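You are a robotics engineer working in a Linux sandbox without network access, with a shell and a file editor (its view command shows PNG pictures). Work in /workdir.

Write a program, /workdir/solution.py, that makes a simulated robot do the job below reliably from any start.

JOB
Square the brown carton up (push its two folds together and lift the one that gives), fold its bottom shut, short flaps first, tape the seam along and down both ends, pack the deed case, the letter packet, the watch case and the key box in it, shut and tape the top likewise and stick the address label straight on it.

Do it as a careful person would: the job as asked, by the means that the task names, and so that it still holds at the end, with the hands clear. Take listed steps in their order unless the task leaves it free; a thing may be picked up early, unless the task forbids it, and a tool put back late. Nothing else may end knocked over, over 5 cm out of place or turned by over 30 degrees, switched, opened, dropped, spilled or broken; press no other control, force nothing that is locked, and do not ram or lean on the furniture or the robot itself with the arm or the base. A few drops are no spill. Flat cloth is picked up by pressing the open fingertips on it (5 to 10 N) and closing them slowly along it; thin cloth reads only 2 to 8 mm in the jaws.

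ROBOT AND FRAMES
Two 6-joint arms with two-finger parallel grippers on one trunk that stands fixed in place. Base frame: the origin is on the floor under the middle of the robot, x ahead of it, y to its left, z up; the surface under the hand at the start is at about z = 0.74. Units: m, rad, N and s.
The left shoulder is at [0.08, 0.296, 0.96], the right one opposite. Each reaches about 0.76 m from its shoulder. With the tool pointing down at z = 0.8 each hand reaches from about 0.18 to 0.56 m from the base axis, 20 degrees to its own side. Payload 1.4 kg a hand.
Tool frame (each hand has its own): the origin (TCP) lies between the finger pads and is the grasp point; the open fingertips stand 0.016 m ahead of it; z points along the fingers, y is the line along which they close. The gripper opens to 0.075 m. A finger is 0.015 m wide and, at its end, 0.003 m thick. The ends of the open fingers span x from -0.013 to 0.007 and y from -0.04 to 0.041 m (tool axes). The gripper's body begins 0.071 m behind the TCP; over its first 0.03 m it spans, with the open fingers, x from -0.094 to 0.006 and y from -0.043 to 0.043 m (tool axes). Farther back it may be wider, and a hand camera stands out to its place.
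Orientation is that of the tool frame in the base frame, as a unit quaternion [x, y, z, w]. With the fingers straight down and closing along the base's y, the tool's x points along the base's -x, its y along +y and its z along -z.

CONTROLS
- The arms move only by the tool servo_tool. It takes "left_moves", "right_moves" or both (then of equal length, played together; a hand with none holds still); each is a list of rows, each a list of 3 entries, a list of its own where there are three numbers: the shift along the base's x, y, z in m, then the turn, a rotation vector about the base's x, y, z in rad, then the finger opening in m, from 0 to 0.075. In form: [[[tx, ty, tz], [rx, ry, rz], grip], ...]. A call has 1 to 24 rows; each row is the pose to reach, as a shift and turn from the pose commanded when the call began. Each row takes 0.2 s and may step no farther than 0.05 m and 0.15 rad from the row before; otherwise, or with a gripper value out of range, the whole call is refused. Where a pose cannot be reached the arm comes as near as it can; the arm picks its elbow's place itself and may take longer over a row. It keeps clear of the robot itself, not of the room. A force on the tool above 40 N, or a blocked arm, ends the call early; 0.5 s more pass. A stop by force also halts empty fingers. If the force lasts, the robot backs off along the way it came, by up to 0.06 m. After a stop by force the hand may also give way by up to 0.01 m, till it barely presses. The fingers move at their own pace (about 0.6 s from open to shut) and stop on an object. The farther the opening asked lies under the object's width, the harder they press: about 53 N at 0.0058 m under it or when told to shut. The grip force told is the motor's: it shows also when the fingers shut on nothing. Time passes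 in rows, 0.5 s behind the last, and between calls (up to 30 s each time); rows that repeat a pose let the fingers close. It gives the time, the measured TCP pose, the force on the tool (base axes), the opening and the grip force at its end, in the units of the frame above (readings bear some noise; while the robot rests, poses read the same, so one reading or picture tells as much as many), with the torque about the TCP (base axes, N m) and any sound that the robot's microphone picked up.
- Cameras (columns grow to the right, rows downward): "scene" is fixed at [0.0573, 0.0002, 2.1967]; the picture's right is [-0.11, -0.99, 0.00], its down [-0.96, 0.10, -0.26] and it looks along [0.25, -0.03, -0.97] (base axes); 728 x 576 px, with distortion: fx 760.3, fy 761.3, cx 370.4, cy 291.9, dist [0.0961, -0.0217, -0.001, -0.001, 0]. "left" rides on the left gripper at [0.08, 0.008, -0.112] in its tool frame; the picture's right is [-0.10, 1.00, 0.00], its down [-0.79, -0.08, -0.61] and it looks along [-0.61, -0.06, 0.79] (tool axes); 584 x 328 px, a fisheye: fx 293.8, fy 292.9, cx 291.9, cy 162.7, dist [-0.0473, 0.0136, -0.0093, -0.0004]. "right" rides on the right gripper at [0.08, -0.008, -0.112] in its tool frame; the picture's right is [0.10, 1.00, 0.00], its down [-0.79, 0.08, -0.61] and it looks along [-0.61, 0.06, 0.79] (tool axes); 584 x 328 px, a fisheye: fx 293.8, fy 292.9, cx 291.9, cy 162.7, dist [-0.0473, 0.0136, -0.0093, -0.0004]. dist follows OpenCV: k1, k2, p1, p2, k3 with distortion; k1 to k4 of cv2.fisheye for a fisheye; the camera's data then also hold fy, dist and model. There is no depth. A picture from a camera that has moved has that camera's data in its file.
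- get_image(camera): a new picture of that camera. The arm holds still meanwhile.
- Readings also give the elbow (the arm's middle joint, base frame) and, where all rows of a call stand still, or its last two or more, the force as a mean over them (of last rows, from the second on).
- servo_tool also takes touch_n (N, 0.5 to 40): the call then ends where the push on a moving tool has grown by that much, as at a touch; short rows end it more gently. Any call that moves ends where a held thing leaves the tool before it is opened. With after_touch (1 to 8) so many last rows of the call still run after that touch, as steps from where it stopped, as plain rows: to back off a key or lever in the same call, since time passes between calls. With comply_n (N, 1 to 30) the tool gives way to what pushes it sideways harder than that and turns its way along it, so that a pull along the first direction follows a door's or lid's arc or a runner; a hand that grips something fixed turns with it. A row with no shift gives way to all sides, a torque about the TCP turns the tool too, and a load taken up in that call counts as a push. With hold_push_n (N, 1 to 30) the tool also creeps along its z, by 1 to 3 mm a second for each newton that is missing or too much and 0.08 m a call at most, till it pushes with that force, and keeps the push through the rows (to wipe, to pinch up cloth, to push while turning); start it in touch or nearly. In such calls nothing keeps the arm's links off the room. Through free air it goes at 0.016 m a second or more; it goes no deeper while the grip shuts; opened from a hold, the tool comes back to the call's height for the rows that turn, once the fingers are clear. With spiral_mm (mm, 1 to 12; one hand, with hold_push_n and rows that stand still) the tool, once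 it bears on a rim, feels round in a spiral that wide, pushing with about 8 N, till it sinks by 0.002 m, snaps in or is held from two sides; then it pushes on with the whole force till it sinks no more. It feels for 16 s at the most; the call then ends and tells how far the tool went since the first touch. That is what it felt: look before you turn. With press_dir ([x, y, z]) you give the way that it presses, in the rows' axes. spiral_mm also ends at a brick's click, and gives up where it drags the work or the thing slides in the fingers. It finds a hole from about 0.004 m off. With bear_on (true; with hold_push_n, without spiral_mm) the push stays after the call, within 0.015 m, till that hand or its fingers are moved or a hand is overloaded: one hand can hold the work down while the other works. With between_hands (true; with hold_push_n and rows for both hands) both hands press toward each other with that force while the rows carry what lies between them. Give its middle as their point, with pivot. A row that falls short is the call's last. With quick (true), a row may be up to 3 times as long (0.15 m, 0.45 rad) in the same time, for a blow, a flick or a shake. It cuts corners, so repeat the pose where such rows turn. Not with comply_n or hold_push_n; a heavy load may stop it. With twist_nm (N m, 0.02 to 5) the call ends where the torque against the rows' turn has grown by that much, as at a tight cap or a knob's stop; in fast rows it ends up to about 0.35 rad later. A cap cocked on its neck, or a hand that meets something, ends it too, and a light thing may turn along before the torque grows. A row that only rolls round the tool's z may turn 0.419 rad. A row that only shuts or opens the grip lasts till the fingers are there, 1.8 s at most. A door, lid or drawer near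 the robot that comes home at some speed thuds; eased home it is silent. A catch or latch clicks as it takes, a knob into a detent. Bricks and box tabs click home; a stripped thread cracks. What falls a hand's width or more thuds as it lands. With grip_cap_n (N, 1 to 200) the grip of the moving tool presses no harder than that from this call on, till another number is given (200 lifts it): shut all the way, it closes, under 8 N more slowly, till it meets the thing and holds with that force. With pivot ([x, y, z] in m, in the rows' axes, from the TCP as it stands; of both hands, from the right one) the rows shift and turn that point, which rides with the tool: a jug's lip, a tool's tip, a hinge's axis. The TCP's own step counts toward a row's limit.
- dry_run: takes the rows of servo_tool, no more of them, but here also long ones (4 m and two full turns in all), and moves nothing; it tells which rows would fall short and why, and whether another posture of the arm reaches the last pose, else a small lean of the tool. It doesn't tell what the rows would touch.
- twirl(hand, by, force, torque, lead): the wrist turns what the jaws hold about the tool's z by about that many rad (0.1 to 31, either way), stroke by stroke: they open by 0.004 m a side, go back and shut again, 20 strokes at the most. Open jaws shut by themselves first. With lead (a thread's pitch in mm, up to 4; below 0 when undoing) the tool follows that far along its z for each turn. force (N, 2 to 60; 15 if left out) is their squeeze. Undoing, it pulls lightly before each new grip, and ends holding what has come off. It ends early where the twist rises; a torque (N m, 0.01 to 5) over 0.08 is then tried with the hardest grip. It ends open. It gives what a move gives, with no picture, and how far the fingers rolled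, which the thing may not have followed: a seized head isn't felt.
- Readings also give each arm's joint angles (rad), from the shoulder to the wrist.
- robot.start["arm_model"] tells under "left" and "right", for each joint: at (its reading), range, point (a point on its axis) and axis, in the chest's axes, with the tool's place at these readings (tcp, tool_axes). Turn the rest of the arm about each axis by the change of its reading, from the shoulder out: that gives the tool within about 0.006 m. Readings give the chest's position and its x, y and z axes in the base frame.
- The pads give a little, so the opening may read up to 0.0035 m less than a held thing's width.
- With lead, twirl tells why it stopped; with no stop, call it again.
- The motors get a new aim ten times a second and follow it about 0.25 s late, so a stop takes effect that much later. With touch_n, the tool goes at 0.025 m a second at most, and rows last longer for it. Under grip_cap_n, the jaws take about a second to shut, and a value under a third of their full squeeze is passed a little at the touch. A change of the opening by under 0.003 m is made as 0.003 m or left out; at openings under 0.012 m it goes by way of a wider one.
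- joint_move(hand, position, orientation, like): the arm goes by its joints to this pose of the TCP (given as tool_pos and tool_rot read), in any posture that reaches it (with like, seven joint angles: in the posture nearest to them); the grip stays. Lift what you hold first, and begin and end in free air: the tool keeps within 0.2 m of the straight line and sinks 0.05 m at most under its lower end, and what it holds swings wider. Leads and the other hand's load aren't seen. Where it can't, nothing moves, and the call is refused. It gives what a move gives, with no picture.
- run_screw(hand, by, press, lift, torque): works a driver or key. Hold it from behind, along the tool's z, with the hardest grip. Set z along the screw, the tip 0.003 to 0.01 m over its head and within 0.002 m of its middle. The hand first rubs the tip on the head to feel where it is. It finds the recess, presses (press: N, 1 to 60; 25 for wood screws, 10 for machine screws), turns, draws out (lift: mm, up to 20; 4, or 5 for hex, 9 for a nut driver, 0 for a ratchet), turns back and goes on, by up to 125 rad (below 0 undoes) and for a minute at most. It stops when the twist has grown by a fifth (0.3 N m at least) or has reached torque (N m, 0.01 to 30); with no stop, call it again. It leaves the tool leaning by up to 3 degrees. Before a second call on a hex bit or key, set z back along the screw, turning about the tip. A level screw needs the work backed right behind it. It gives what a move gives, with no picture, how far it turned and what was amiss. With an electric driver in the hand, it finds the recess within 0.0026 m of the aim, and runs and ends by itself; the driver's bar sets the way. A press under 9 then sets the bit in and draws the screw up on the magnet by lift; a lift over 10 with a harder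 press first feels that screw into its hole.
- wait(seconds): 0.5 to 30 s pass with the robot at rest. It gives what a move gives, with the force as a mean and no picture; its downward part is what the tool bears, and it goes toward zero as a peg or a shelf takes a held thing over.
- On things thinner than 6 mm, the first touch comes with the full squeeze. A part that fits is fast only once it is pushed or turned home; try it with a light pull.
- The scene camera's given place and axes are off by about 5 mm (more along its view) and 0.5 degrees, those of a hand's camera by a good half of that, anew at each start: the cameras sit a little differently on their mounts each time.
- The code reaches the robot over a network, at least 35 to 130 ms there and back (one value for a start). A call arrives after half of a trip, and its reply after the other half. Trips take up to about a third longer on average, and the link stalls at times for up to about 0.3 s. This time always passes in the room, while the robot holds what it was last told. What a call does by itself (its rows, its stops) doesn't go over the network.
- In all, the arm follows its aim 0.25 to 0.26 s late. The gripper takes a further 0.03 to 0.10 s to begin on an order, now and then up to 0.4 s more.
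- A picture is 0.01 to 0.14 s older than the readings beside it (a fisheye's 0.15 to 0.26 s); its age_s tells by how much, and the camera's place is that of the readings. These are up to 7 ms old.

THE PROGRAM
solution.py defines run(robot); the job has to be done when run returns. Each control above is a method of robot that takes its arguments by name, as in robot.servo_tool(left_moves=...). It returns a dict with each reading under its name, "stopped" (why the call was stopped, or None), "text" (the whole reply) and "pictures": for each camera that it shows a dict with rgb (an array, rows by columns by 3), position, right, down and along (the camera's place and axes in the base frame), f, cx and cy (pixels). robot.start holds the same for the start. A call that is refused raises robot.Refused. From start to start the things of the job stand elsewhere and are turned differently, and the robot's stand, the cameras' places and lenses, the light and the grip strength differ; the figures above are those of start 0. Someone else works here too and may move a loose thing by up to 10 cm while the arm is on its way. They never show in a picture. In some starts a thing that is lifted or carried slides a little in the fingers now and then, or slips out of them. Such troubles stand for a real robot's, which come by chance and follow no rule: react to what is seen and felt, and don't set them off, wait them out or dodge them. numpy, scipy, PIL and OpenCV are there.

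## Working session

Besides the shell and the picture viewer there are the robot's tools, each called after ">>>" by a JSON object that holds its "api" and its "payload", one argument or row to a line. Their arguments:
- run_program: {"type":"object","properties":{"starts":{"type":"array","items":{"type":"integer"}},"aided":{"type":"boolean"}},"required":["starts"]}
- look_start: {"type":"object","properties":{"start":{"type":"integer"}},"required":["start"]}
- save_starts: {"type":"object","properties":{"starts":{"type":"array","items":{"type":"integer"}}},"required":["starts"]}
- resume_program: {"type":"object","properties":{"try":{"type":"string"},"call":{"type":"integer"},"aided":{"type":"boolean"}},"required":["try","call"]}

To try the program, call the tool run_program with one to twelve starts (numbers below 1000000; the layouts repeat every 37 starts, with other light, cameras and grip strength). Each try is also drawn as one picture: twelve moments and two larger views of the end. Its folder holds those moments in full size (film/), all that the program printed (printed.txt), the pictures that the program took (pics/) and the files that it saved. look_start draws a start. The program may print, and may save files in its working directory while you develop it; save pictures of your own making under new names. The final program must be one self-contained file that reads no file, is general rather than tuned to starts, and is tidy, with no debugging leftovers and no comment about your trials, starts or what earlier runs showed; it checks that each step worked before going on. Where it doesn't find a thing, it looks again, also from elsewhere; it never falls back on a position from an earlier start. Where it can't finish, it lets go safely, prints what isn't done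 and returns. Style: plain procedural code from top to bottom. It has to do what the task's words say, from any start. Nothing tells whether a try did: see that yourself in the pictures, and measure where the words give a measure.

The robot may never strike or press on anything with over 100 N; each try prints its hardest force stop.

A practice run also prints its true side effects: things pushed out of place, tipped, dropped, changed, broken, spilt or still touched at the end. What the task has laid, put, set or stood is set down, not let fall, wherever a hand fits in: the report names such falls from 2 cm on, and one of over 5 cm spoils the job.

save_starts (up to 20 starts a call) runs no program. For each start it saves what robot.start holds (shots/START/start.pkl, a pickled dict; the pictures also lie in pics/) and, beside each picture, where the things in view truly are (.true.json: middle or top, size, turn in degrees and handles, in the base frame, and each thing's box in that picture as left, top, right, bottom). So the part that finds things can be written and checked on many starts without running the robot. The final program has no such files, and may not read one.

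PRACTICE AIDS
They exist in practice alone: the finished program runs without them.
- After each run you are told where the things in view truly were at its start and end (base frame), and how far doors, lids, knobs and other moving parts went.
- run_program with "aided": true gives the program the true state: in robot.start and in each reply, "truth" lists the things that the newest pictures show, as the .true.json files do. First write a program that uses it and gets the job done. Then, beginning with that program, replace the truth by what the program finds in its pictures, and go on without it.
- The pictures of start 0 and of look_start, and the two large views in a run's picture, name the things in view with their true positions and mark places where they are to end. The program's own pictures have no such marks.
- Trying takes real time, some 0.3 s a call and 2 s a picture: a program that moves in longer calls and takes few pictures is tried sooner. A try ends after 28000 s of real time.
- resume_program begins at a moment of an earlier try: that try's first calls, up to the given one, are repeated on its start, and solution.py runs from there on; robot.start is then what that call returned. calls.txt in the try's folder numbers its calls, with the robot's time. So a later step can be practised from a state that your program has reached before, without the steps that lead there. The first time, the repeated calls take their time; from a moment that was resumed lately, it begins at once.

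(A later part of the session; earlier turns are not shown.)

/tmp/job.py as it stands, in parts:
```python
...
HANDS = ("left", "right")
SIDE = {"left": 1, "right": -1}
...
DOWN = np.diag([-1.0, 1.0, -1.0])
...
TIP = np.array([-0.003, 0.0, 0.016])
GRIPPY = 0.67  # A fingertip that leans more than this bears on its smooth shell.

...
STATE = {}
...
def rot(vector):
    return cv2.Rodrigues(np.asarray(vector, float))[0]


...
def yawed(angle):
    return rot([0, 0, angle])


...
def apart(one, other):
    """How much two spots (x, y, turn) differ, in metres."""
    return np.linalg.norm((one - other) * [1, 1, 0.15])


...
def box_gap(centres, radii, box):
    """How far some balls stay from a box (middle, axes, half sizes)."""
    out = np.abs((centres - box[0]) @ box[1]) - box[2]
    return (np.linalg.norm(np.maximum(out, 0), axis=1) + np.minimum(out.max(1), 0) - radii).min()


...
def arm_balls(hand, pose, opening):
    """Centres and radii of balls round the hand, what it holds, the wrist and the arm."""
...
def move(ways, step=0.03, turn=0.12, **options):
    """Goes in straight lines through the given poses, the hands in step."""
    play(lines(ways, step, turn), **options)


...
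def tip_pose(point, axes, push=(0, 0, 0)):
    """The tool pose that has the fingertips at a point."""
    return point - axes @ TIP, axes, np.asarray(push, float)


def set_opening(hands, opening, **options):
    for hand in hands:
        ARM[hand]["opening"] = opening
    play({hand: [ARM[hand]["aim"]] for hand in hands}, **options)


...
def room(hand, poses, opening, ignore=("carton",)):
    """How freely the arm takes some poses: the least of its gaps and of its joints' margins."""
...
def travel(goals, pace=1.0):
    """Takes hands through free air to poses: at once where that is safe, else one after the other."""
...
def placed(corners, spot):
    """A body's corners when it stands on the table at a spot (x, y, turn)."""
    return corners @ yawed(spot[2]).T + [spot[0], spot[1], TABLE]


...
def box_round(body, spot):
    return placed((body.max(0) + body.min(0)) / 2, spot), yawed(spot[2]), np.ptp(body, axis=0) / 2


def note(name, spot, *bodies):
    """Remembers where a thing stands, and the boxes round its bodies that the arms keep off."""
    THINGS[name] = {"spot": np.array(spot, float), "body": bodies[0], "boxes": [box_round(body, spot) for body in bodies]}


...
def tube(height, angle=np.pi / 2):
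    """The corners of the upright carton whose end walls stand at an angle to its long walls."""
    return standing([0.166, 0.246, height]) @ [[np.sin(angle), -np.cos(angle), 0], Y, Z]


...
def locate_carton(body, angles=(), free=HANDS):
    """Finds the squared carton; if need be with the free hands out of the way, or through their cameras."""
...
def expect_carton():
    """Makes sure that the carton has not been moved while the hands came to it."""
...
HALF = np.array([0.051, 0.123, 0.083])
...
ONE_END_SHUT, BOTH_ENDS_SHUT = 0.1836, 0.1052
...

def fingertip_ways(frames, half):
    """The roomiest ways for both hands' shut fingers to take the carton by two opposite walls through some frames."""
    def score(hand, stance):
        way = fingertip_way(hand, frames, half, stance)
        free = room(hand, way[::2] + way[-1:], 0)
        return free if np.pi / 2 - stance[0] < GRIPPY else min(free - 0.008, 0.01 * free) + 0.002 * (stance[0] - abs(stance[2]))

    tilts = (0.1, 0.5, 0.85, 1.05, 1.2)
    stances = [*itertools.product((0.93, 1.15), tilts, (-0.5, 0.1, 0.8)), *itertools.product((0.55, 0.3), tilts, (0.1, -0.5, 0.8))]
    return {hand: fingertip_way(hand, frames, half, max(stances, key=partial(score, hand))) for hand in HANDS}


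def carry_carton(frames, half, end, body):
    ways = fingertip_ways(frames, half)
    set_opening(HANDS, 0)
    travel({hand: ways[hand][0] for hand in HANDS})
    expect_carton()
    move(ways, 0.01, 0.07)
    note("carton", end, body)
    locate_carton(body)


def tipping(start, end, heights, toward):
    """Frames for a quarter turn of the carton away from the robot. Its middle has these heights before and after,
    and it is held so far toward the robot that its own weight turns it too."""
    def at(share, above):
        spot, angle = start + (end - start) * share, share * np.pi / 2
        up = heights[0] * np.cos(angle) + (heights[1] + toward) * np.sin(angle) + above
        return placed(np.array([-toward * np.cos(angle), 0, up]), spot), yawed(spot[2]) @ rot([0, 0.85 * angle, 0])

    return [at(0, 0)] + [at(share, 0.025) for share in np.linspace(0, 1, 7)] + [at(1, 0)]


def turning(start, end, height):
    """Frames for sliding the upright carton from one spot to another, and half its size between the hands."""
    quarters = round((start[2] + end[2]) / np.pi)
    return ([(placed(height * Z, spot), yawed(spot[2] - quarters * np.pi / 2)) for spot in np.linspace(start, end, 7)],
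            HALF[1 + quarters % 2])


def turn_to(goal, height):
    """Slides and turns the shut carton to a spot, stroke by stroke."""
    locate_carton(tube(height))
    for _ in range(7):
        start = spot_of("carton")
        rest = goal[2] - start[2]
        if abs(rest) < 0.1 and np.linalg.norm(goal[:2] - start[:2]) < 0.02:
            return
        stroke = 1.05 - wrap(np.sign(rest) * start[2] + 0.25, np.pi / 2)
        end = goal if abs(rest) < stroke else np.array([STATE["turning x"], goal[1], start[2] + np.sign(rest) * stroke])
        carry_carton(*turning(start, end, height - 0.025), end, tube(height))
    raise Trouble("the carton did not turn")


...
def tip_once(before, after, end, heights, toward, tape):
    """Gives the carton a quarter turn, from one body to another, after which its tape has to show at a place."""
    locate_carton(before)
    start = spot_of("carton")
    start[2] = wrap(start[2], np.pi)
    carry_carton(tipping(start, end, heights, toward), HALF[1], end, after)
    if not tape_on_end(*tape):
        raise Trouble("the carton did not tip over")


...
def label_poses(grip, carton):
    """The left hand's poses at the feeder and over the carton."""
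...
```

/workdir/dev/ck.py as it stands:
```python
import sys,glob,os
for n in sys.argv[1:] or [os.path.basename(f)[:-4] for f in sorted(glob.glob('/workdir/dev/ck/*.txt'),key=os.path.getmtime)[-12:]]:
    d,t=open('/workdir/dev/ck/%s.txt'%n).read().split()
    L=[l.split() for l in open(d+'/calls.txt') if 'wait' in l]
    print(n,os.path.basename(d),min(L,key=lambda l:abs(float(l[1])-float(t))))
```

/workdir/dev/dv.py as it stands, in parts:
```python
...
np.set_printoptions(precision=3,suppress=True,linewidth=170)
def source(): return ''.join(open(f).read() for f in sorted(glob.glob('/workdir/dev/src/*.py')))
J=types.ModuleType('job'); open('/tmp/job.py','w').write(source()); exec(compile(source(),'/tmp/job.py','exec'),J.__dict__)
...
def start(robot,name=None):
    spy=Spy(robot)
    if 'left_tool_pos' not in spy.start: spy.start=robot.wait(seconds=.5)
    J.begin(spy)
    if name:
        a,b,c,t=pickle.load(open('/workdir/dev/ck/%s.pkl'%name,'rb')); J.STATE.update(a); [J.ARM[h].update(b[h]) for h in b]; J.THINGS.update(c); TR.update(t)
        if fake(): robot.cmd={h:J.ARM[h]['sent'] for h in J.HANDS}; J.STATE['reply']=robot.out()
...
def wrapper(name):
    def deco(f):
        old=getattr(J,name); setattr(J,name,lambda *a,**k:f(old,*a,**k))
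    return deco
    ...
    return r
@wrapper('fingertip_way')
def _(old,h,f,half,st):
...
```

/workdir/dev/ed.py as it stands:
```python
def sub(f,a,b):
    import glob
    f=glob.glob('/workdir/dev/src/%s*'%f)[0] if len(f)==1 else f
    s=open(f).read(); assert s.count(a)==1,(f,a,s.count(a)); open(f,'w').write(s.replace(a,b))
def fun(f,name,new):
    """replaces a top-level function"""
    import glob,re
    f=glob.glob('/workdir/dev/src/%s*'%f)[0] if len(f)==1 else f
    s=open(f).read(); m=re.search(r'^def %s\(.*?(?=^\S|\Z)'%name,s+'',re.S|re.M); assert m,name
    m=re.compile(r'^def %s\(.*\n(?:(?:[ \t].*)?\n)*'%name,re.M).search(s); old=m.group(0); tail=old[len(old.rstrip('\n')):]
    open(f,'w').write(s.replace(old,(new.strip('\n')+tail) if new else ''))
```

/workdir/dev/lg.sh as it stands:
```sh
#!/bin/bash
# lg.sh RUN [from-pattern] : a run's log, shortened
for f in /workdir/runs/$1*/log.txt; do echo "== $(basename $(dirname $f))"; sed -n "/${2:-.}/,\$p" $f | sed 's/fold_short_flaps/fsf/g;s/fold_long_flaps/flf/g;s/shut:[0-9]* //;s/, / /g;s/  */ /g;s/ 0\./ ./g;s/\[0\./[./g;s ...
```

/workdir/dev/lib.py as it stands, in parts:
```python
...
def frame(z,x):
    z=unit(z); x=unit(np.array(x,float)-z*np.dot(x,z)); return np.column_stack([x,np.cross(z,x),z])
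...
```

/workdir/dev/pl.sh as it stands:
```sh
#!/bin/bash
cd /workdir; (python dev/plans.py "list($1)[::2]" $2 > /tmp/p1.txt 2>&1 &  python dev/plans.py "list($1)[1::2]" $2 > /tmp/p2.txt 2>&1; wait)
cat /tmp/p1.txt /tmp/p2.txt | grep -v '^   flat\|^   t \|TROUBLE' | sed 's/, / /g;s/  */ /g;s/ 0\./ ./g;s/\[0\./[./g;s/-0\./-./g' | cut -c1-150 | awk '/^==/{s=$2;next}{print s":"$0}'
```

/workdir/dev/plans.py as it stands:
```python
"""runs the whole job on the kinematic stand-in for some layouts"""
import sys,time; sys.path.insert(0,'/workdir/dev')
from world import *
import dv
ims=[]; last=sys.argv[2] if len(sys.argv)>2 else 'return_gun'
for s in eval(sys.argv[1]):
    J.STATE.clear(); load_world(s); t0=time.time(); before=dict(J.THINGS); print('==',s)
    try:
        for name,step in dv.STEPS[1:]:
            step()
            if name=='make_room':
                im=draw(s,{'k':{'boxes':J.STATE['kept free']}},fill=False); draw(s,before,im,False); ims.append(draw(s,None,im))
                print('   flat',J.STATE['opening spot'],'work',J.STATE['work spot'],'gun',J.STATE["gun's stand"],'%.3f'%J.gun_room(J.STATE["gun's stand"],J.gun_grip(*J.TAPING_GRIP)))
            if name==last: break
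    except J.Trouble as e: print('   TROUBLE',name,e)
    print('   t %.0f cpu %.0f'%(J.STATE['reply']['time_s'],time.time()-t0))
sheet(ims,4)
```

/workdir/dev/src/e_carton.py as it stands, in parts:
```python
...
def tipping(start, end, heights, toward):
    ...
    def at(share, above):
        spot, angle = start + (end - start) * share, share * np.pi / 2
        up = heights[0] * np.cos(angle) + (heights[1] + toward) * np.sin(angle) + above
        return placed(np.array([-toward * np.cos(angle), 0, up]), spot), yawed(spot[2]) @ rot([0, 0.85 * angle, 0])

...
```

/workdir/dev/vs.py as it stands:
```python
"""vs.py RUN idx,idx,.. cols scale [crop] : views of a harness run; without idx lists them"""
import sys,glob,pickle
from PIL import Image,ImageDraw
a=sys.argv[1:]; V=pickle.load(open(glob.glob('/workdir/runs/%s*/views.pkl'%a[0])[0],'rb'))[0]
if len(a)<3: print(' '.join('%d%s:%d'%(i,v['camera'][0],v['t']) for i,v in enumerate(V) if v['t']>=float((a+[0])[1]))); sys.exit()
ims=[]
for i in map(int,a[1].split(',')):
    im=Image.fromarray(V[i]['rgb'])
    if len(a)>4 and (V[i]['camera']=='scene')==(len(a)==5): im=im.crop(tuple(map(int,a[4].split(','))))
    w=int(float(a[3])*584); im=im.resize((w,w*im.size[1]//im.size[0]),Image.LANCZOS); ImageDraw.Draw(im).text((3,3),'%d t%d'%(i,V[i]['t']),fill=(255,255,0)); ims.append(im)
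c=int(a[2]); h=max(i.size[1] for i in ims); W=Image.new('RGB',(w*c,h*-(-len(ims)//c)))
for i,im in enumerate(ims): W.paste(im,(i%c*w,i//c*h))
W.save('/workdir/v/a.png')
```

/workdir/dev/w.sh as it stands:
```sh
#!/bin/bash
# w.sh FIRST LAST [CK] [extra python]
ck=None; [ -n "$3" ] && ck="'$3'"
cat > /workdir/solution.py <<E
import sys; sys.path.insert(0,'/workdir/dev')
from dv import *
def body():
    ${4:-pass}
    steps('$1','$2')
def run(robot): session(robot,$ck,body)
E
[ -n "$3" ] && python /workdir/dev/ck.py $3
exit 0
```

```bash
cd /workdir; cat > /tmp/e.py <<'E'
import sys; sys.path.insert(0,'/workdir/dev')
from ed import *
sub('a','# A fingertip that leans more than this bears on its smooth shell.','# Fingertips that lean farther from upright than this find little hold.')
fun('e','fingertip_way','''
def fingertip_way(hand, frames, half, force, stance):
    """A hand's poses as it comes to a wall, bears on it through some frames (middle, axes) and leaves it."""
    s, (lean, tilt) = SIDE[hand], stance
    tool = rot([0, -tilt, 0]) @ rot([-s * lean, 0, 0]) @ DOWN @ yawed(-s * 0.1)

    def at(frame, push, gap=0.0, above=0.0):
        out = s * frame[1][:, 1]
        return tip_pose(frame[0] + out * (half + 0.003 + gap) + above * Z, frame[1] @ tool, -push * out)

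    first, last = frames[0], frames[-1]
    return ([at(first, 0, 0.03, 0.04), at(first, 0, 0.015), at(first, 0), at(first, 3)] + [at(frame, force) for frame in frames]
            + [at(last, 0), at(last, 0, 0.015), at(last, 0, 0.03, 0.04)])
''')
fun('e','fingertip_ways','')
fun('e','carry_carton','''
def carry_carton(ways, end, body):
    """Takes the carton between both hands' shut fingers, by the roomiest of each hand's ways, to a spot."""
    ways = {hand: max(some, key=lambda way: min(0.015, room(hand, way[::2] + way[-1:], 0))) for hand, some in ways.items()}
    set_opening(HANDS, 0)
    travel({hand: ways[hand][0] for hand in HANDS})
    expect_carton()
    move(ways, 0.01, 0.07)
    note("carton", end, body)
    locate_carton(body)
''')
fun('e','tipping','''
def tipping(start, end, heights, toward):
    """Ways for a quarter turn of the carton away from the robot. Its middle has these heights before and after,
    and it is held so far toward the robot that its own weight turns it too."""
    def at(share, above=0.0, ahead=0.0):
        spot, angle = start + (end - start) * share, share * np.pi / 2
        up = heights[0] * np.cos(angle) + (heights[1] + toward) * np.sin(angle) + above
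        return placed(np.array([ahead - toward * np.cos(angle), 0, up]), spot), yawed(spot[2]) @ rot(0.9 * share * Y)

    frames = [at(0)] + [at(share, 0.025) for share in np.linspace(0, 1, 7)] + [at(1, 0.015, 0.02), at(1, 0, 0.035), at(1)]
    return {hand: [fingertip_way(hand, frames, HALF[1], 5.5, (0.5, 0.45))] for hand in HANDS}
''')
fun('e','turning','''
def turning(start, end, height):
    """Ways for sliding the upright carton from one spot to another."""
    quarters = round((start[2] + end[2]) / np.pi)
    frames = [(placed(height * Z, spot), yawed(spot[2] - quarters * np.pi / 2)) for spot in np.linspace(start, end, 7)]
    stances = list(itertools.product((0.55, 0.3), (0.85, 1.05, 0.5, 1.2, 0.1)))
    return {hand: [fingertip_way(hand, frames, HALF[1 + quarters % 2], 8, stance) for stance in stances] for hand in HANDS}
''')
sub('e','carry_carton(*turning(start, end, height - 0.025), end, tube(height))','carry_carton(turning(start, end, height - 0.025), end, tube(height))')
sub('e','carry_carton(tipping(start, end, heights, toward), HALF[1], end, after)','carry_carton(tipping(start, end, heights, toward), end, after)')
s=open('dev/dv.py').read(); i=s.index("@wrapper('fingertip_way')"); open('dev/dv.py','w').write(s[:i])
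E
python /tmp/e.py; dev/pl.sh '[0,12,13,17,25,26,29,35]' | grep -v 'aside\|draw\|take ' | head -30; dev/w.sh turn_over turn_over 115_62_tape1 'import tr_tip'
```

```text
0: WARN {('l' 'ik'): (-.201 38 51) ('r' 'ik'): (-.201 38 51)} turn_over:1205 tip_once:1195 carry_carton:1143
0: WARN {('l' 'ik'): (-.126 0 1)} rn_over:1206 tip_once:1195 carry_carton:1140 set_opening:302
0: WARN {('l' 'ik'): (-.03 36 49) ('r' 'ik'): (-.03 36 49)} turn_over:1206 tip_once:1195 carry_carton:1143
13: WARN {('l' 'ik'): (-.201 38 51) ('r' 'ik'): (-.201 38 51)} turn_over:1205 tip_once:1195 carry_carton:1143
13: WARN {('l' 'ik'): (-.126 0 1)} rn_over:1206 tip_once:1195 carry_carton:1140 set_opening:302
13: WARN {('l' 'ik'): (-.03 36 49) ('r' 'ik'): (-.03 36 49)} turn_over:1206 tip_once:1195 carry_carton:1143
25: WARN {('l' 'ik'): (-.319 38 51) ('r' 'ik'): (-.319 38 51)} turn_over:1205 tip_once:1195 carry_carton:1143
25: !! t365 tip_once there is no free way for the arm tip_once:1196 tape_on_end:1186 look_from:644 travel:378
29: WARN {('l' 'ik'): (-.201 38 51) ('r' 'ik'): (-.201 38 51)} turn_over:1205 tip_once:1195 carry_carton:1143
29: WARN {('l' 'ik'): (-.126 0 1)} rn_over:1206 tip_once:1195 carry_carton:1140 set_opening:302
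29: WARN {('l' 'ik'): (-.03 36 49) ('r' 'ik'): (-.03 36 49)} turn_over:1206 tip_once:1195 carry_carton:1143
12: WARN {('l' 'ik'): (-.201 38 51) ('r' 'ik'): (-.201 38 51)} turn_over:1205 tip_once:1195 carry_carton:1143
12: WARN {('l' 'ik'): (-.126 0 1)} rn_over:1206 tip_once:1195 carry_carton:1140 set_opening:302
12: WARN {('l' 'ik'): (-.03 36 49) ('r' 'ik'): (-.03 36 49)} turn_over:1206 tip_once:1195 carry_carton:1143
17: WARN {('l' 'ik'): (-1.0 38 51) ('r' 'ik'): (-.241 38 51)} turn_over:1205 tip_once:1195 carry_carton:1143
17: !! t364 tip_once a place is out of the left arm's reach tip_once:1195 carry_carton:1143 command_for:205
26: WARN {('l' 'ik'): (-.201 38 51) ('r' 'ik'): (-.201 38 51)} turn_over:1205 tip_once:1195 carry_carton:1143
26: WARN {('l' 'ik'): (-.126 0 1)} rn_over:1206 tip_once:1195 carry_carton:1140 set_opening:302
26: WARN {('l' 'ik'): (-.03 36 49) ('r' 'ik'): (-.03 36 49)} turn_over:1206 tip_once:1195 carry_carton:1143
35: WARN {('l' 'ik'): (-.201 38 51) ('r' 'ik'): (-.201 38 51)} turn_over:1205 tip_once:1195 carry_carton:1143
35: WARN {('l' 'ik'): (-.126 0 1)} rn_over:1206 tip_once:1195 carry_carton:1140 set_opening:302
35: WARN {('l' 'ik'): (-.03 36 49) ('r' 'ik'): (-.03 36 49)} turn_over:1206 tip_once:1195 carry_carton:1143
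115_62_tape1 115_start62 ['257', '471.8', 's', 'wait']
```

>>> {"api": "resume_program", "payload": {
  "try": "115_start62",
  "call": 257,
  "aided": true
}}

```text
start 62: the program ran to its end; ended at 493 s after 27 calls; force stops 0; side effects: cp carton right is still touched; cp carton left is still touched; picture: runs/122_start62/film.png
truly, at the start (base frame, m): brown carton middle [0.491, 0.038, 0.742], turned -88.0 degrees; deed case middle [0.61, -0.494, 0.758], turned 108.0 degrees; brown carton inside top [0.446, 0.036, 0.823], turned -88.0 degrees; letter packet middle [0.445, 0.342, 0.752], turned 67.0 degrees; watch case middle [0.652, 0.45, 0.756], turned 148.0 degrees; key box middle [0.713, -0.055, 0.753], turned -74.0 degrees; address label middle [0.656, 0.273, 0.815], turned -100.0 degrees; brown carton right bottom flap middle [0.41, -0.165, 0.745], turned to -0.0 degrees (shut 90.0, open 0.0); brown carton back bottom flap middle [0.405, -0.125, 0.751], turned to 0.0 degrees (shut 90.0, open 0.0); red tape gun middle [0.606, -0.308, 0.769], turned 5.0 degrees
truly, at the end (base frame, m): brown carton middle [0.42, -0.003, 0.778], turned 88.0 degrees; deed case middle [0.61, -0.494, 0.758], turned 108.0 degrees; brown carton inside top [0.459, -0.004, 0.862], turned 88.0 degrees; letter packet middle [0.445, 0.342, 0.752], turned 67.0 degrees; watch case middle [0.652, 0.45, 0.756], turned 148.0 degrees; key box middle [0.713, -0.055, 0.753], turned -74.0 degrees; address label middle [0.656, 0.273, 0.815], turned -100.0 degrees; brown carton right wall middle [0.418, 0.122, 0.859], turned to 87.6 degrees (shut 90.0, open 0.0); brown carton left wall middle [0.412, -0.121, 0.86], turned to 87.6 degrees (shut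 90.0, open 0.0); brown carton left bottom flap middle [0.459, -0.082, 0.861], turned to 90.0 degrees (shut 90.0, open 0.0); brown carton right top flap middle [0.331, 0.125, 0.853], turned to 0.1 degrees (shut 90.0, open 0.0); brown carton left top flap middle [0.324, -0.12, 0.854], turned to -0.9 degrees (shut 90.0, open 0.0); brown carton back wall middle [0.41, 0.004, 0.941], turned to 92.4 degrees (shut 90.0, open 0.0); brown carton back bottom flap middle [0.463, 0.003, 0.904], turned to 90.3 degrees (shut 90.0, open 0.0); brown carton back top flap middle [0.318, 0.006, 0.935], turned to 0.0 degrees (shut 90.0, open 0.0); brown carton front bottom flap middle [0.468, -0.004, 0.822], turned to 90.2 degrees (shut 90.0, open 0.0)
truly, parts that move: brown carton right bottom flap turns from 90 (shut) to 0 (open) degrees: -0 at the start, -0 to 172 on the way, 97.1 at the end; brown carton back bottom flap turns from 90 (shut) to 0 (open) degrees: 0 at the start, -2.9 to 90.3 on the way, 90.3 at the end; brown carton left bottom flap turns from 90 (shut) to 0 (open) degrees: 0 at the start, -0.5 to 98.7 on the way, 90 at the end; brown carton left wall turns from 90 (shut) to 0 (open) degrees: 2 at the start, 2 to 92.8 on the way, 87.6 at the end; brown carton front bottom flap turns from 90 (shut) to 0 (open) degrees: 0 at the start, -1.8 to 90.3 on the way, 90.2 at the end; brown carton left top flap turns from 90 (shut) to 0 (open) degrees: 0 at the start, -1 to 0 on the way, -0.9 at the end; brown carton front top flap turns from 90 (shut) to 0 (open) degrees: 0 at the start, -6.4 to 4.2 on the way, 1 at the end; brown carton back wall turns from 90 (shut) to 0 (open) degrees: 178 at the start, 87.2 to 178 on the way, 92.4 at the end
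FAILED t492 RuntimeError('plate or ik') body:5 steps:242 turn_over:1205 tip_once:1195 carry_carton:1143 move:283 play:36
```

```bash
cd /workdir; dev/lg.sh 122 . 150 | head -50; dev/lg.sh 115_start91 '# label' 150; python dev/vs.py 115_start91 1120
```

```text
== 122_start62
# turn_over t472
 carton t472 90 [.432 .002 3.144] .98 [ .63 .814 7.826 200. ] true ([.423 -.001 .916] 90.0) lb 90 rb 99 fb 90 bb 90
 carton t472 90 [.432 .002 3.144] .98 [ .627 .812 7.847 200. ] true ([.423 -.001 .916] 90.0) lb 90 rb 99 fb 90 bb 90
 carton t478 90 [.432 .002 3.145] .96 [ .633 .83 7.887 200. ] true ([.423 -.001 .916] 90.0) lb 90 rb 99 fb 90 bb 90
2 [380 130 867] e[-1 2 -4] F[-1 1 -1] [ 381 -125 871] e[-1 -1 0] F[-2 -1 0] | [.505 .0 .871] 90.0 90
3 [381 130 868] e[-1 2 -3] F[1 4 2] [ 380 -123 871] e[-2 1 0] F[-1 -4 0] | [.505 .0 .871] 90.0 90
4 [380 129 868] e[-1 1 -3] F[ 1 5 -1] [ 380 -122 871] e[-2 1 0] F[-2 -6 -1] | [.506 .001 .872] 90.0 90
5 [380 129 893] e[-1 1 -3] F[-1 6 -1] [ 381 -122 896] e[-1 1 0] F[ 0 -6 -1] | [.504 .001 .869] 90.0 79
6 [383 129 922] e[ 0 1 -4] F[-1 5 0] [ 384 -123 927] e[0 1 1] F[ 0 -5 -1] | [.49 -.001 .853] 90.0 59
7 [388 129 942] e[ 0 1 -3] F[-1 5 -2] [ 388 -124 944] e[0 0 0] F[ 0 -4 -1] | [.424 -.001 .806] 89.0 19
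8 [396 128 948] e[ 1 1 -3] F[-1 6 -1] [ 395 -124 951] e[ 0 0 -1] F[ 0 -5 -1] | [.38 -.001 .801] 89.0 2
9 [405 129 943] e[ 0 2 -3] F[-2 4 -1] [ 405 -125 944] e[ 0 0 -1] F[-1 -6 -1] | [.402 .0 .796] 89.0 3
10 [421 127 922] e[ 4 1 -5] F[-3 6 -1] [ 418 -126 927] e[ 1 0 -1] F[-2 -5 -1] | [.42 -.003 .778] 88.0 4
 WARN {('l' 'ik'): (-.206 3 4) ('r' 'ik'): (-.206 3 4)} run:6 body:5 turn_over:1205 tip_once:1195 carry_carton:1143
FAILED t492 RuntimeError('plate or ik') body:5 steps:242 turn_over:1205 tip_once:1195 carry_carton:1143 move:283 play:36
end C [.42 -.003 .778] yaw 88.0 tilt 4 | I [.459 -.004 .862] | babo 90 | lebo 90 | lewa 88 | ribo 97 | riwa 88
== 115_start91
# label t1125
 carton t1125 90 [ .384 -.029 3.068] .91 [ 1.526 1.706 18.404 200. ] true None rt 90 ft 90 bt 90
 find feeder scene [.479 .204 .459] 1.00 err (array([4. 1.]) 0)
 find feeder left [.477 .209 .399] .71 err (array([2. 6.]) -3)
 !! t1154 <lambda> the label is not between the fingers take_label:1860
 find feeder scene [.479 .203 .45 ] .69 err (array([4. .]) 0)
 find feeder left [.479 .206 .445] .95 err (array([4. 3.]) -1)
 !! t1191 <lambda> the label is not between the fingers take_label:1860
 find feeder scene None err False
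 find feeder scene [.48 .205 .454] .87 err (array([5. 2.]) 0)
 find feeder left [.479 .208 .453] .74 err (array([4. 5.]) 0)
 STOP t1215 row 1 (left hand): 41 N _label:1856 set_opening:302 send:229 l* [ 5. -1. 28.] F[-.4 -.7 2.5]<-[-12.1 -10.6 26.9] r [-1. 1. 2.] F[.0 .6 .0]
 !! t1215 <lambda> stopped in row 1 (left hand): the force on the tool passed its limit at 41 N (the readings are from after the stop); the commanded 
 find feeder scene None err False
 find feeder scene [.483 .212 .319] .78 err (array([6. 7.]) -8)
 find feeder left None err False
 find feeder scene None err False
 !! t1232 <lambda> the feeder is gone take_label:1851 expect:918
FAILED t1232 Trouble('the feeder is gone') body:5 steps:242 stick_label:1866 take_label:1851 expect:918
end C [.489 .004 .792] yaw -111.0 tilt 90 | bato 90 | frto 90 | leto 99 | lewa 88 | rito 90 | riwa 88
136r:1124 137s:1124 138s:1125 139s:1125 140l:1131 141l:1132 142l:1154 143s:1159 144l:1168 145l:1169 146l:1191 147s:1194 148s:1202 149l:1208 150l:1209 151s:1220 152s:1225 153l:1231 154l:1232 155s:1232 156s:1232
```

```bash
cd /workdir; cat > /tmp/e.py <<'E'
import sys; sys.path.insert(0,'/workdir/dev')
from ed import *
sub('e','rot(0.9 * share * Y)','rot(0.5 * share * Y)')
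sub('e',' + [at(1, 0.015, 0.02), at(1, 0, 0.035), at(1)]',' + [at(1)]')
sub('e','def at(share, above=0.0, ahead=0.0):','def at(share, above=0.0):')
sub('e','[ahead - toward * np.cos(angle), 0, up]','[-toward * np.cos(angle), 0, up]')
E
python /tmp/e.py; dev/pl.sh '[0,12,17,25]' | grep -v 'aside\|draw\|take ' | head; python dev/vs.py 115_start91 139,140,141,142,143,145,146,150 4 .6 100,100,500,400
```

```text
(no output)
```

View /workdir/v/a.png

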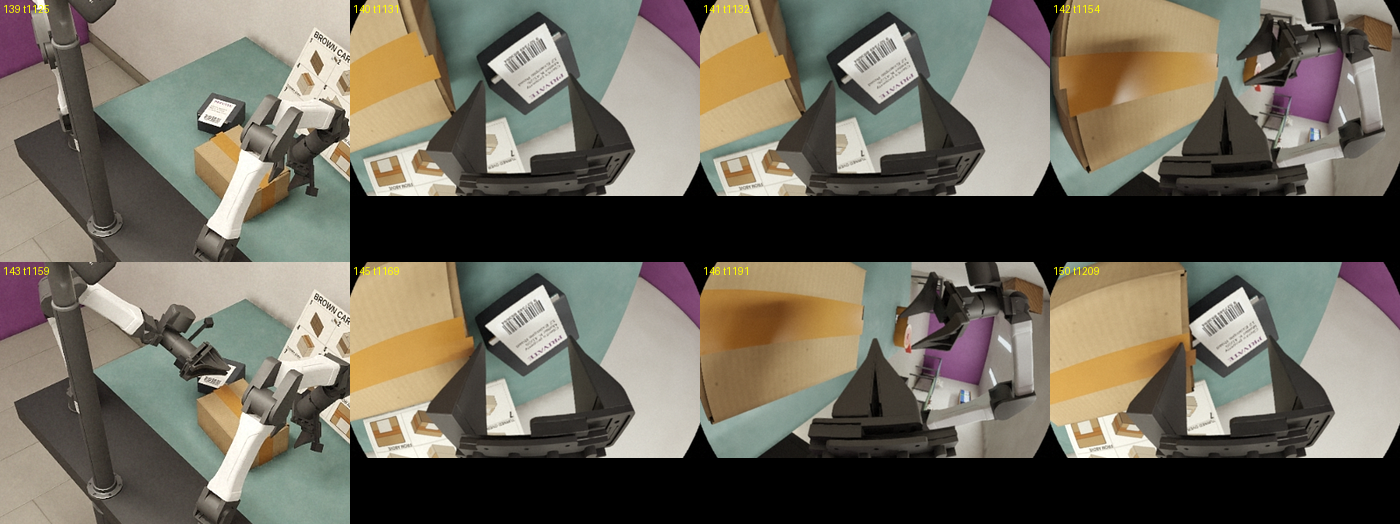

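>>> {"api": "resume_program", "payload": {
  "try": "115_start62",
  "call": 257,
  "aided": true
}}

```text
start 62: the program ran to its end; ended at 530 s after 75 calls; force stops 0; side effects: none; picture: runs/123_start62/film.png
truly, at the start (base frame, m): brown carton middle [0.491, 0.038, 0.742], turned -88.0 degrees; deed case middle [0.61, -0.494, 0.758], turned 108.0 degrees; brown carton inside top [0.446, 0.036, 0.823], turned -88.0 degrees; letter packet middle [0.445, 0.342, 0.752], turned 67.0 degrees; watch case middle [0.652, 0.45, 0.756], turned 148.0 degrees; key box middle [0.713, -0.055, 0.753], turned -74.0 degrees; address label middle [0.656, 0.273, 0.815], turned -100.0 degrees; brown carton right bottom flap middle [0.41, -0.165, 0.745], turned to -0.0 degrees (shut 90.0, open 0.0); brown carton back bottom flap middle [0.405, -0.125, 0.751], turned to 0.0 degrees (shut 90.0, open 0.0); red tape gun middle [0.606, -0.308, 0.769], turned 5.0 degrees
truly, at the end (base frame, m): brown carton middle [0.334, 0.004, 0.792], turned 89.0 degrees; deed case middle [0.61, -0.494, 0.758], turned 108.0 degrees; brown carton inside top [0.416, 0.002, 0.748], turned 89.0 degrees; letter packet middle [0.445, 0.342, 0.752], turned 67.0 degrees; watch case middle [0.652, 0.45, 0.756], turned 148.0 degrees; key box middle [0.713, -0.055, 0.753], turned -74.0 degrees; address label middle [0.656, 0.273, 0.815], turned -100.0 degrees; brown carton right top flap middle [0.419, 0.127, 0.88], turned to 0.1 degrees (shut 90.0, open 0.0); brown carton left wall middle [0.413, -0.117, 0.792], turned to 87.6 degrees (shut 90.0, open 0.0); brown carton right wall middle [0.419, 0.127, 0.792], turned to 87.6 degrees (shut 90.0, open 0.0); brown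 carton left top flap middle [0.413, -0.117, 0.88], turned to -0.9 degrees (shut 90.0, open 0.0); brown carton left bottom flap middle [0.412, -0.076, 0.746], turned to 89.9 degrees (shut 90.0, open 0.0); brown carton right bottom flap middle [0.419, 0.086, 0.749], turned to 95.3 degrees (shut 90.0, open 0.0); brown carton back top flap middle [0.498, 0.006, 0.884], turned to 0.0 degrees (shut 90.0, open 0.0); brown carton front top flap middle [0.335, 0.004, 0.884], turned to 1.0 degrees (shut 90.0, open 0.0); brown carton back wall middle [0.498, 0.006, 0.792], turned to 92.4 degrees (shut 90.0, open 0.0)
truly, parts that move: brown carton right bottom flap turns from 90 (shut) to 0 (open) degrees: -0 at the start, -0 to 98.9 on the way, 95.3 at the end; brown carton back bottom flap turns from 90 (shut) to 0 (open) degrees: 0 at the start, 0 to 90.3 on the way, 90.3 at the end; brown carton left wall turns from 90 (shut) to 0 (open) degrees: 87.6 at the start, 87.6 to 87.6 on the way, 87.6 at the end; brown carton left bottom flap turns from 90 (shut) to 0 (open) degrees: 90 at the start, 89.9 to 90 on the way, 89.9 at the end; brown carton left top flap turns from 90 (shut) to 0 (open) degrees: -0.9 at the start, -0.9 to -0.9 on the way, -0.9 at the end; brown carton front bottom flap turns from 90 (shut) to 0 (open) degrees: 90.3 at the start, 90.2 to 90.3 on the way, 90.2 at the end; brown carton back wall turns from 90 (shut) to 0 (open) degrees: 92.4 at the start, 92.4 to 92.4 on the way, 92.4 at the end; brown carton back top flap turns from 90 (shut) to 0 (open) degrees: 0 at the start, 0 to 0 on the way, 0 at the end
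# END t530
```

```bash
cd /workdir; dev/lg.sh 123 . 150 | sed 's/ e\[.*|/ |/' | head -50
```

```text
== 123_start62
# turn_over t472
 carton t472 90 [.432 .002 3.144] .97 [ .621 .817 7.763 200. ] true ([.423 -.001 .916] 90.0) lb 90 rb 99 fb 90 bb 90
 carton t472 90 [.432 .002 3.144] .97 [ .623 .813 7.815 200. ] true ([.423 -.001 .916] 90.0) lb 90 rb 99 fb 90 bb 90
 carton t478 90 [.432 .002 3.147] .96 [ .605 .843 7.562 200. ] true ([.423 -.001 .916] 90.0) lb 90 rb 99 fb 90 bb 90
2 [380 130 867] | [.505 .0 .871] 90.0 90
3 [381 129 868] | [.506 .001 .871] 90.0 90
4 [381 129 868] | [.506 .0 .872] 90.0 90
5 [380 129 892] | [.505 .001 .869] 90.0 79
6 [382 129 923] | [.491 -.001 .854] 90.0 59
7 [388 129 942] | [.412 -.002 .802] 89.0 14
8 [394 128 948] | [.419 -.001 .806] 90.0 14
9 [404 128 942] | [.407 -.001 .795] 89.0 5
10 [417 128 925] | [.417 -.001 .778] 89.0 4
11 [429 127 894] | [.428 -.002 .749] 90.0 3
12 [428 127 872] | [.419 -.002 .742] 89.0 0
13 [429 129 870] | [.419 -.002 .742] 89.0 0
 carton t498 90 [ .428 .004 -.008] .99 [ .725 .747 8.513 200. ] true None lb 90 fb 90 bb 90 ft 1
 share right tape 1.00
 carton t502 90 [ .428 .004 -.009] .99 [ .732 .728 8.514 200. ] true None fb 90 bb 90 ft 1
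 carton t506 90 [ .428 .004 -.008] 1.00 [ .728 .759 8.532 200. ] true None fb 90 bb 90 ft 1
2 [395 132 820] | None None None
3 [395 131 821] | None None None
4 [395 130 820] | None None None
5 [396 131 845] | None None None
6 [397 130 865] | [.289 .005 .851] 89.0 112
7 [400 130 877] | [.3 .004 .836] 89.0 94
8 [406 129 881] | [.303 .003 .847] 89.0 98
9 [413 128 878] | [.313 .002 .838] 89.0 95
10 [421 127 867] | [.32 .001 .829] 89.0 96
11 [430 127 847] | [.331 .001 .81] 89.0 94
12 [429 128 825] | [.334 .003 .792] 89.0 90
13 [428 130 822] | [.334 .004 .792] 89.0 90
 carton t526 90 [ .425 .002 -.021] .90 [ .696 .718 8.977 200. ] true ([.416 .002 .748] 89.0) lb 90 rb 95 ft 1
 share right tape 1.00
# END t530
```

```bash
cd /workdir; cat > /tmp/e.py <<'E'
import sys; sys.path.insert(0,'/workdir/dev')
from ed import *
fun('i','label_choice','''
def label_choice():
    """The left hand's grip on the label, and the carton's spot, that leave most room."""
    def score(choice):
        (taking, laying), carton = label_poses(*choice), box_round(tube(BOTH_ENDS_SHUT), choice[1])
        free = min(box_gap(*arm_balls("left", pose, 0.03), carton) for pose in taking)
        return min(0.02, free, room("left", taking + laying, 0.03, ["feeder", "carton"])) - 0.03 * apart(choice[1], work)

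    work = STATE["work spot"]
    grips = [(swing, tilt, side) for tilt in (0.4, 0.5) for swing in (0, 0.4, -0.4) for side in (-1, 1)]
    return max(itertools.product(grips, [work + [0, y, turn] for y in (0, -0.05, -0.1) for turn in (0, 0.7)]), key=score)
''')
open('dev/dv.py','a').write('''@wrapper('label_choice')
def _(old):
    r=old(); t,l=J.label_poses(*r); c=J.box_round(J.tube(J.BOTH_ENDS_SHUT),r[1])
    print('  label',r[0],r[1]-J.STATE['work spot'],'%.3f %.3f'%(min(J.box_gap(*J.arm_balls(L,p,.03),c) for p in t),J.room(L,t+l,.03,['feeder','carton']))); return r
''')
E
python /tmp/e.py; dev/pl.sh 'range(37)' | grep -v 'aside\|draw\|take ' | sed 's/label//;s/ \. / 0 /g' | head -60 | paste - - ; dev/lg.sh 115_start91 '# tape2' 130 | head -24
```

```text
0:  (0 .4 -1) [. 0 .] .151 .044	2: WARN {('r' 'deed case'): (-.003 0 5)} make_room:1946 move_gun:1525 take_gun:1433
2:  (0 .4 -1) [. 0 .] .248 .044	4:  (0 .4 -1) [. 0 .] .044 .022
6:  (0 .4 -1) [. 0 .] .110 .044	8:  (0 .4 -1) [. 0 .] .250 .044
10:  (0 .5 -1) [. 0 .] .239 .039	12:  (0 .5 -1) [ 0 -.05 0 ] .050 .032
14:  (0 .5 -1) [. 0 .] .038 .046	16:  (0.4 .4 1) [. 0 .] .099 .021
18:  (0 .4 -1) [. 0 .] .092 .042	20:  (0 .4 -1) [. 0 .] .199 .044
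22:  (0 .4 -1) [. 0 .] .242 .044	24:  (0 .4 -1) [. 0 .] .051 .040
26:  (0.4 .5 1) [ 0 -.1 0 ] .039 .030	28:  (0.4 .4 1) [ 0 -.05 0 ] .029 .029
30:  (0.4 .4 1) [. 0 .] .023 .021	32:  (0.4 .4 1) [. 0 .] .039 .021
34:  (0 .4 -1) [. 0 .] .092 .025	36:  (0 .4 -1) [. 0 .] .104 .024
1:  (0 .4 -1) [. 0 .] .119 .044	3:  (0 .4 -1) [. 0 .] .044 .022
5:  (0 .4 -1) [. 0 .] .127 .026	7:  (0 .4 -1) [. 0 .] .106 .044
9:  (0 .5 -1) [. 0 .] .046 .046	11:  (0 .4 -1) [. 0 .] .179 .044
13:  (0.4 .5 1) [ 0 -.05 0 ] .105 .024	15:  (0 .4 -1) [. 0 .] .183 .040
17:  (-.4 .5 1) [ 0 -.05 .7 ] .031 .020	19:  (0 .5 -1) [. 0 .] .144 .046
21:  (0 .4 -1) [. 0 .] .141 .032	23:  (0 .4 -1) [. 0 .] .088 .044
25:  (0 .4 -1) [. 0 .] .067 .044	27:  (0 .4 -1) [. 0 .] .133 .044
29:  (0.4 .4 1) [ 0 -.05 0 ] .052 .029	31:  (0 .4 -1) [. 0 .] .087 .035
33:  (0 .4 -1) [. 0 .] .022 .021	35:  (0 .5 -1) [ 0 -.05 0 ] .050 .032
== 115_start91
# tape2 t836
 carton t837 90 [ .385 -.03 -.071] .90 [ 1.471 1.577 14.879 200. ] true None lt 99 ft 90 bt 90
 find gun scene [ .258 -.639 .634] .83 err None
 find gun right [ .26 -.64 .674] .89 err (array([8. 1.]) 3)
 grip (array([ .103 -.037 .001]) np.float64(0.8990291262135922) 1545)
 wall lag -3.7 [-2.3 -6.3 -4.0] [-3.7 .6 24.1]
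 wall lag .2 [.0 -6.2 -5.7] [-3.9 2.3 23.9]
 wall lag -4.3 [.5 -.9 2.7] [-3.4 1.5 24.1]
 NOTE t893 heard: snap
 carton t902 90 [ .384 -.031 -.074] .94 [ .758 1.547 10.165 200. ] true None
 share right tape .00
 !! t910 tape_once the tape does not lie as it should tape_once:1569
 carton t912 90 [ .384 -.031 -.083] .93 [ 1.216 1.596 14.229 200. ] true None lt 99 rt 90 ft 90 bt 90
 carton t918 90 [ .384 -.031 -.082] .92 [ 1.216 1.565 14.1 200. ] true None lt 99 rt 90 ft 90 bt 90
 carton t922 90 [ .384 -.03 -.081] .93 [ 1.192 1.65 13.873 200. ] true None lt 99 ft 90 bt 90
 find gun scene [ .264 -.633 .688] .83 err None
 find gun right [ .265 -.635 .732] .85 err (array([7. 1.]) 3)
 grip (array([ .122 -.036 . ]) np.float64(0.9124183006535947) 1530)
 wall lag -3.2 [-.4 -5.9 -5.3] [-1.7 1.0 25.8]
 wall lag .3 [-.2 -5.4 -5.9] [-1.8 1.8 25.2]
 wall lag -4.6 [-.4 -1.3 4.2] [-.9 1.7 24.4]
 NOTE t973 heard: snap
 carton t986 90 [ .384 -.03 -.074] .94 [ .761 1.587 10.263 200. ] true None
```

```bash
cd /workdir; dev/w.sh look_round return_gun
```

```text
(no output)
```

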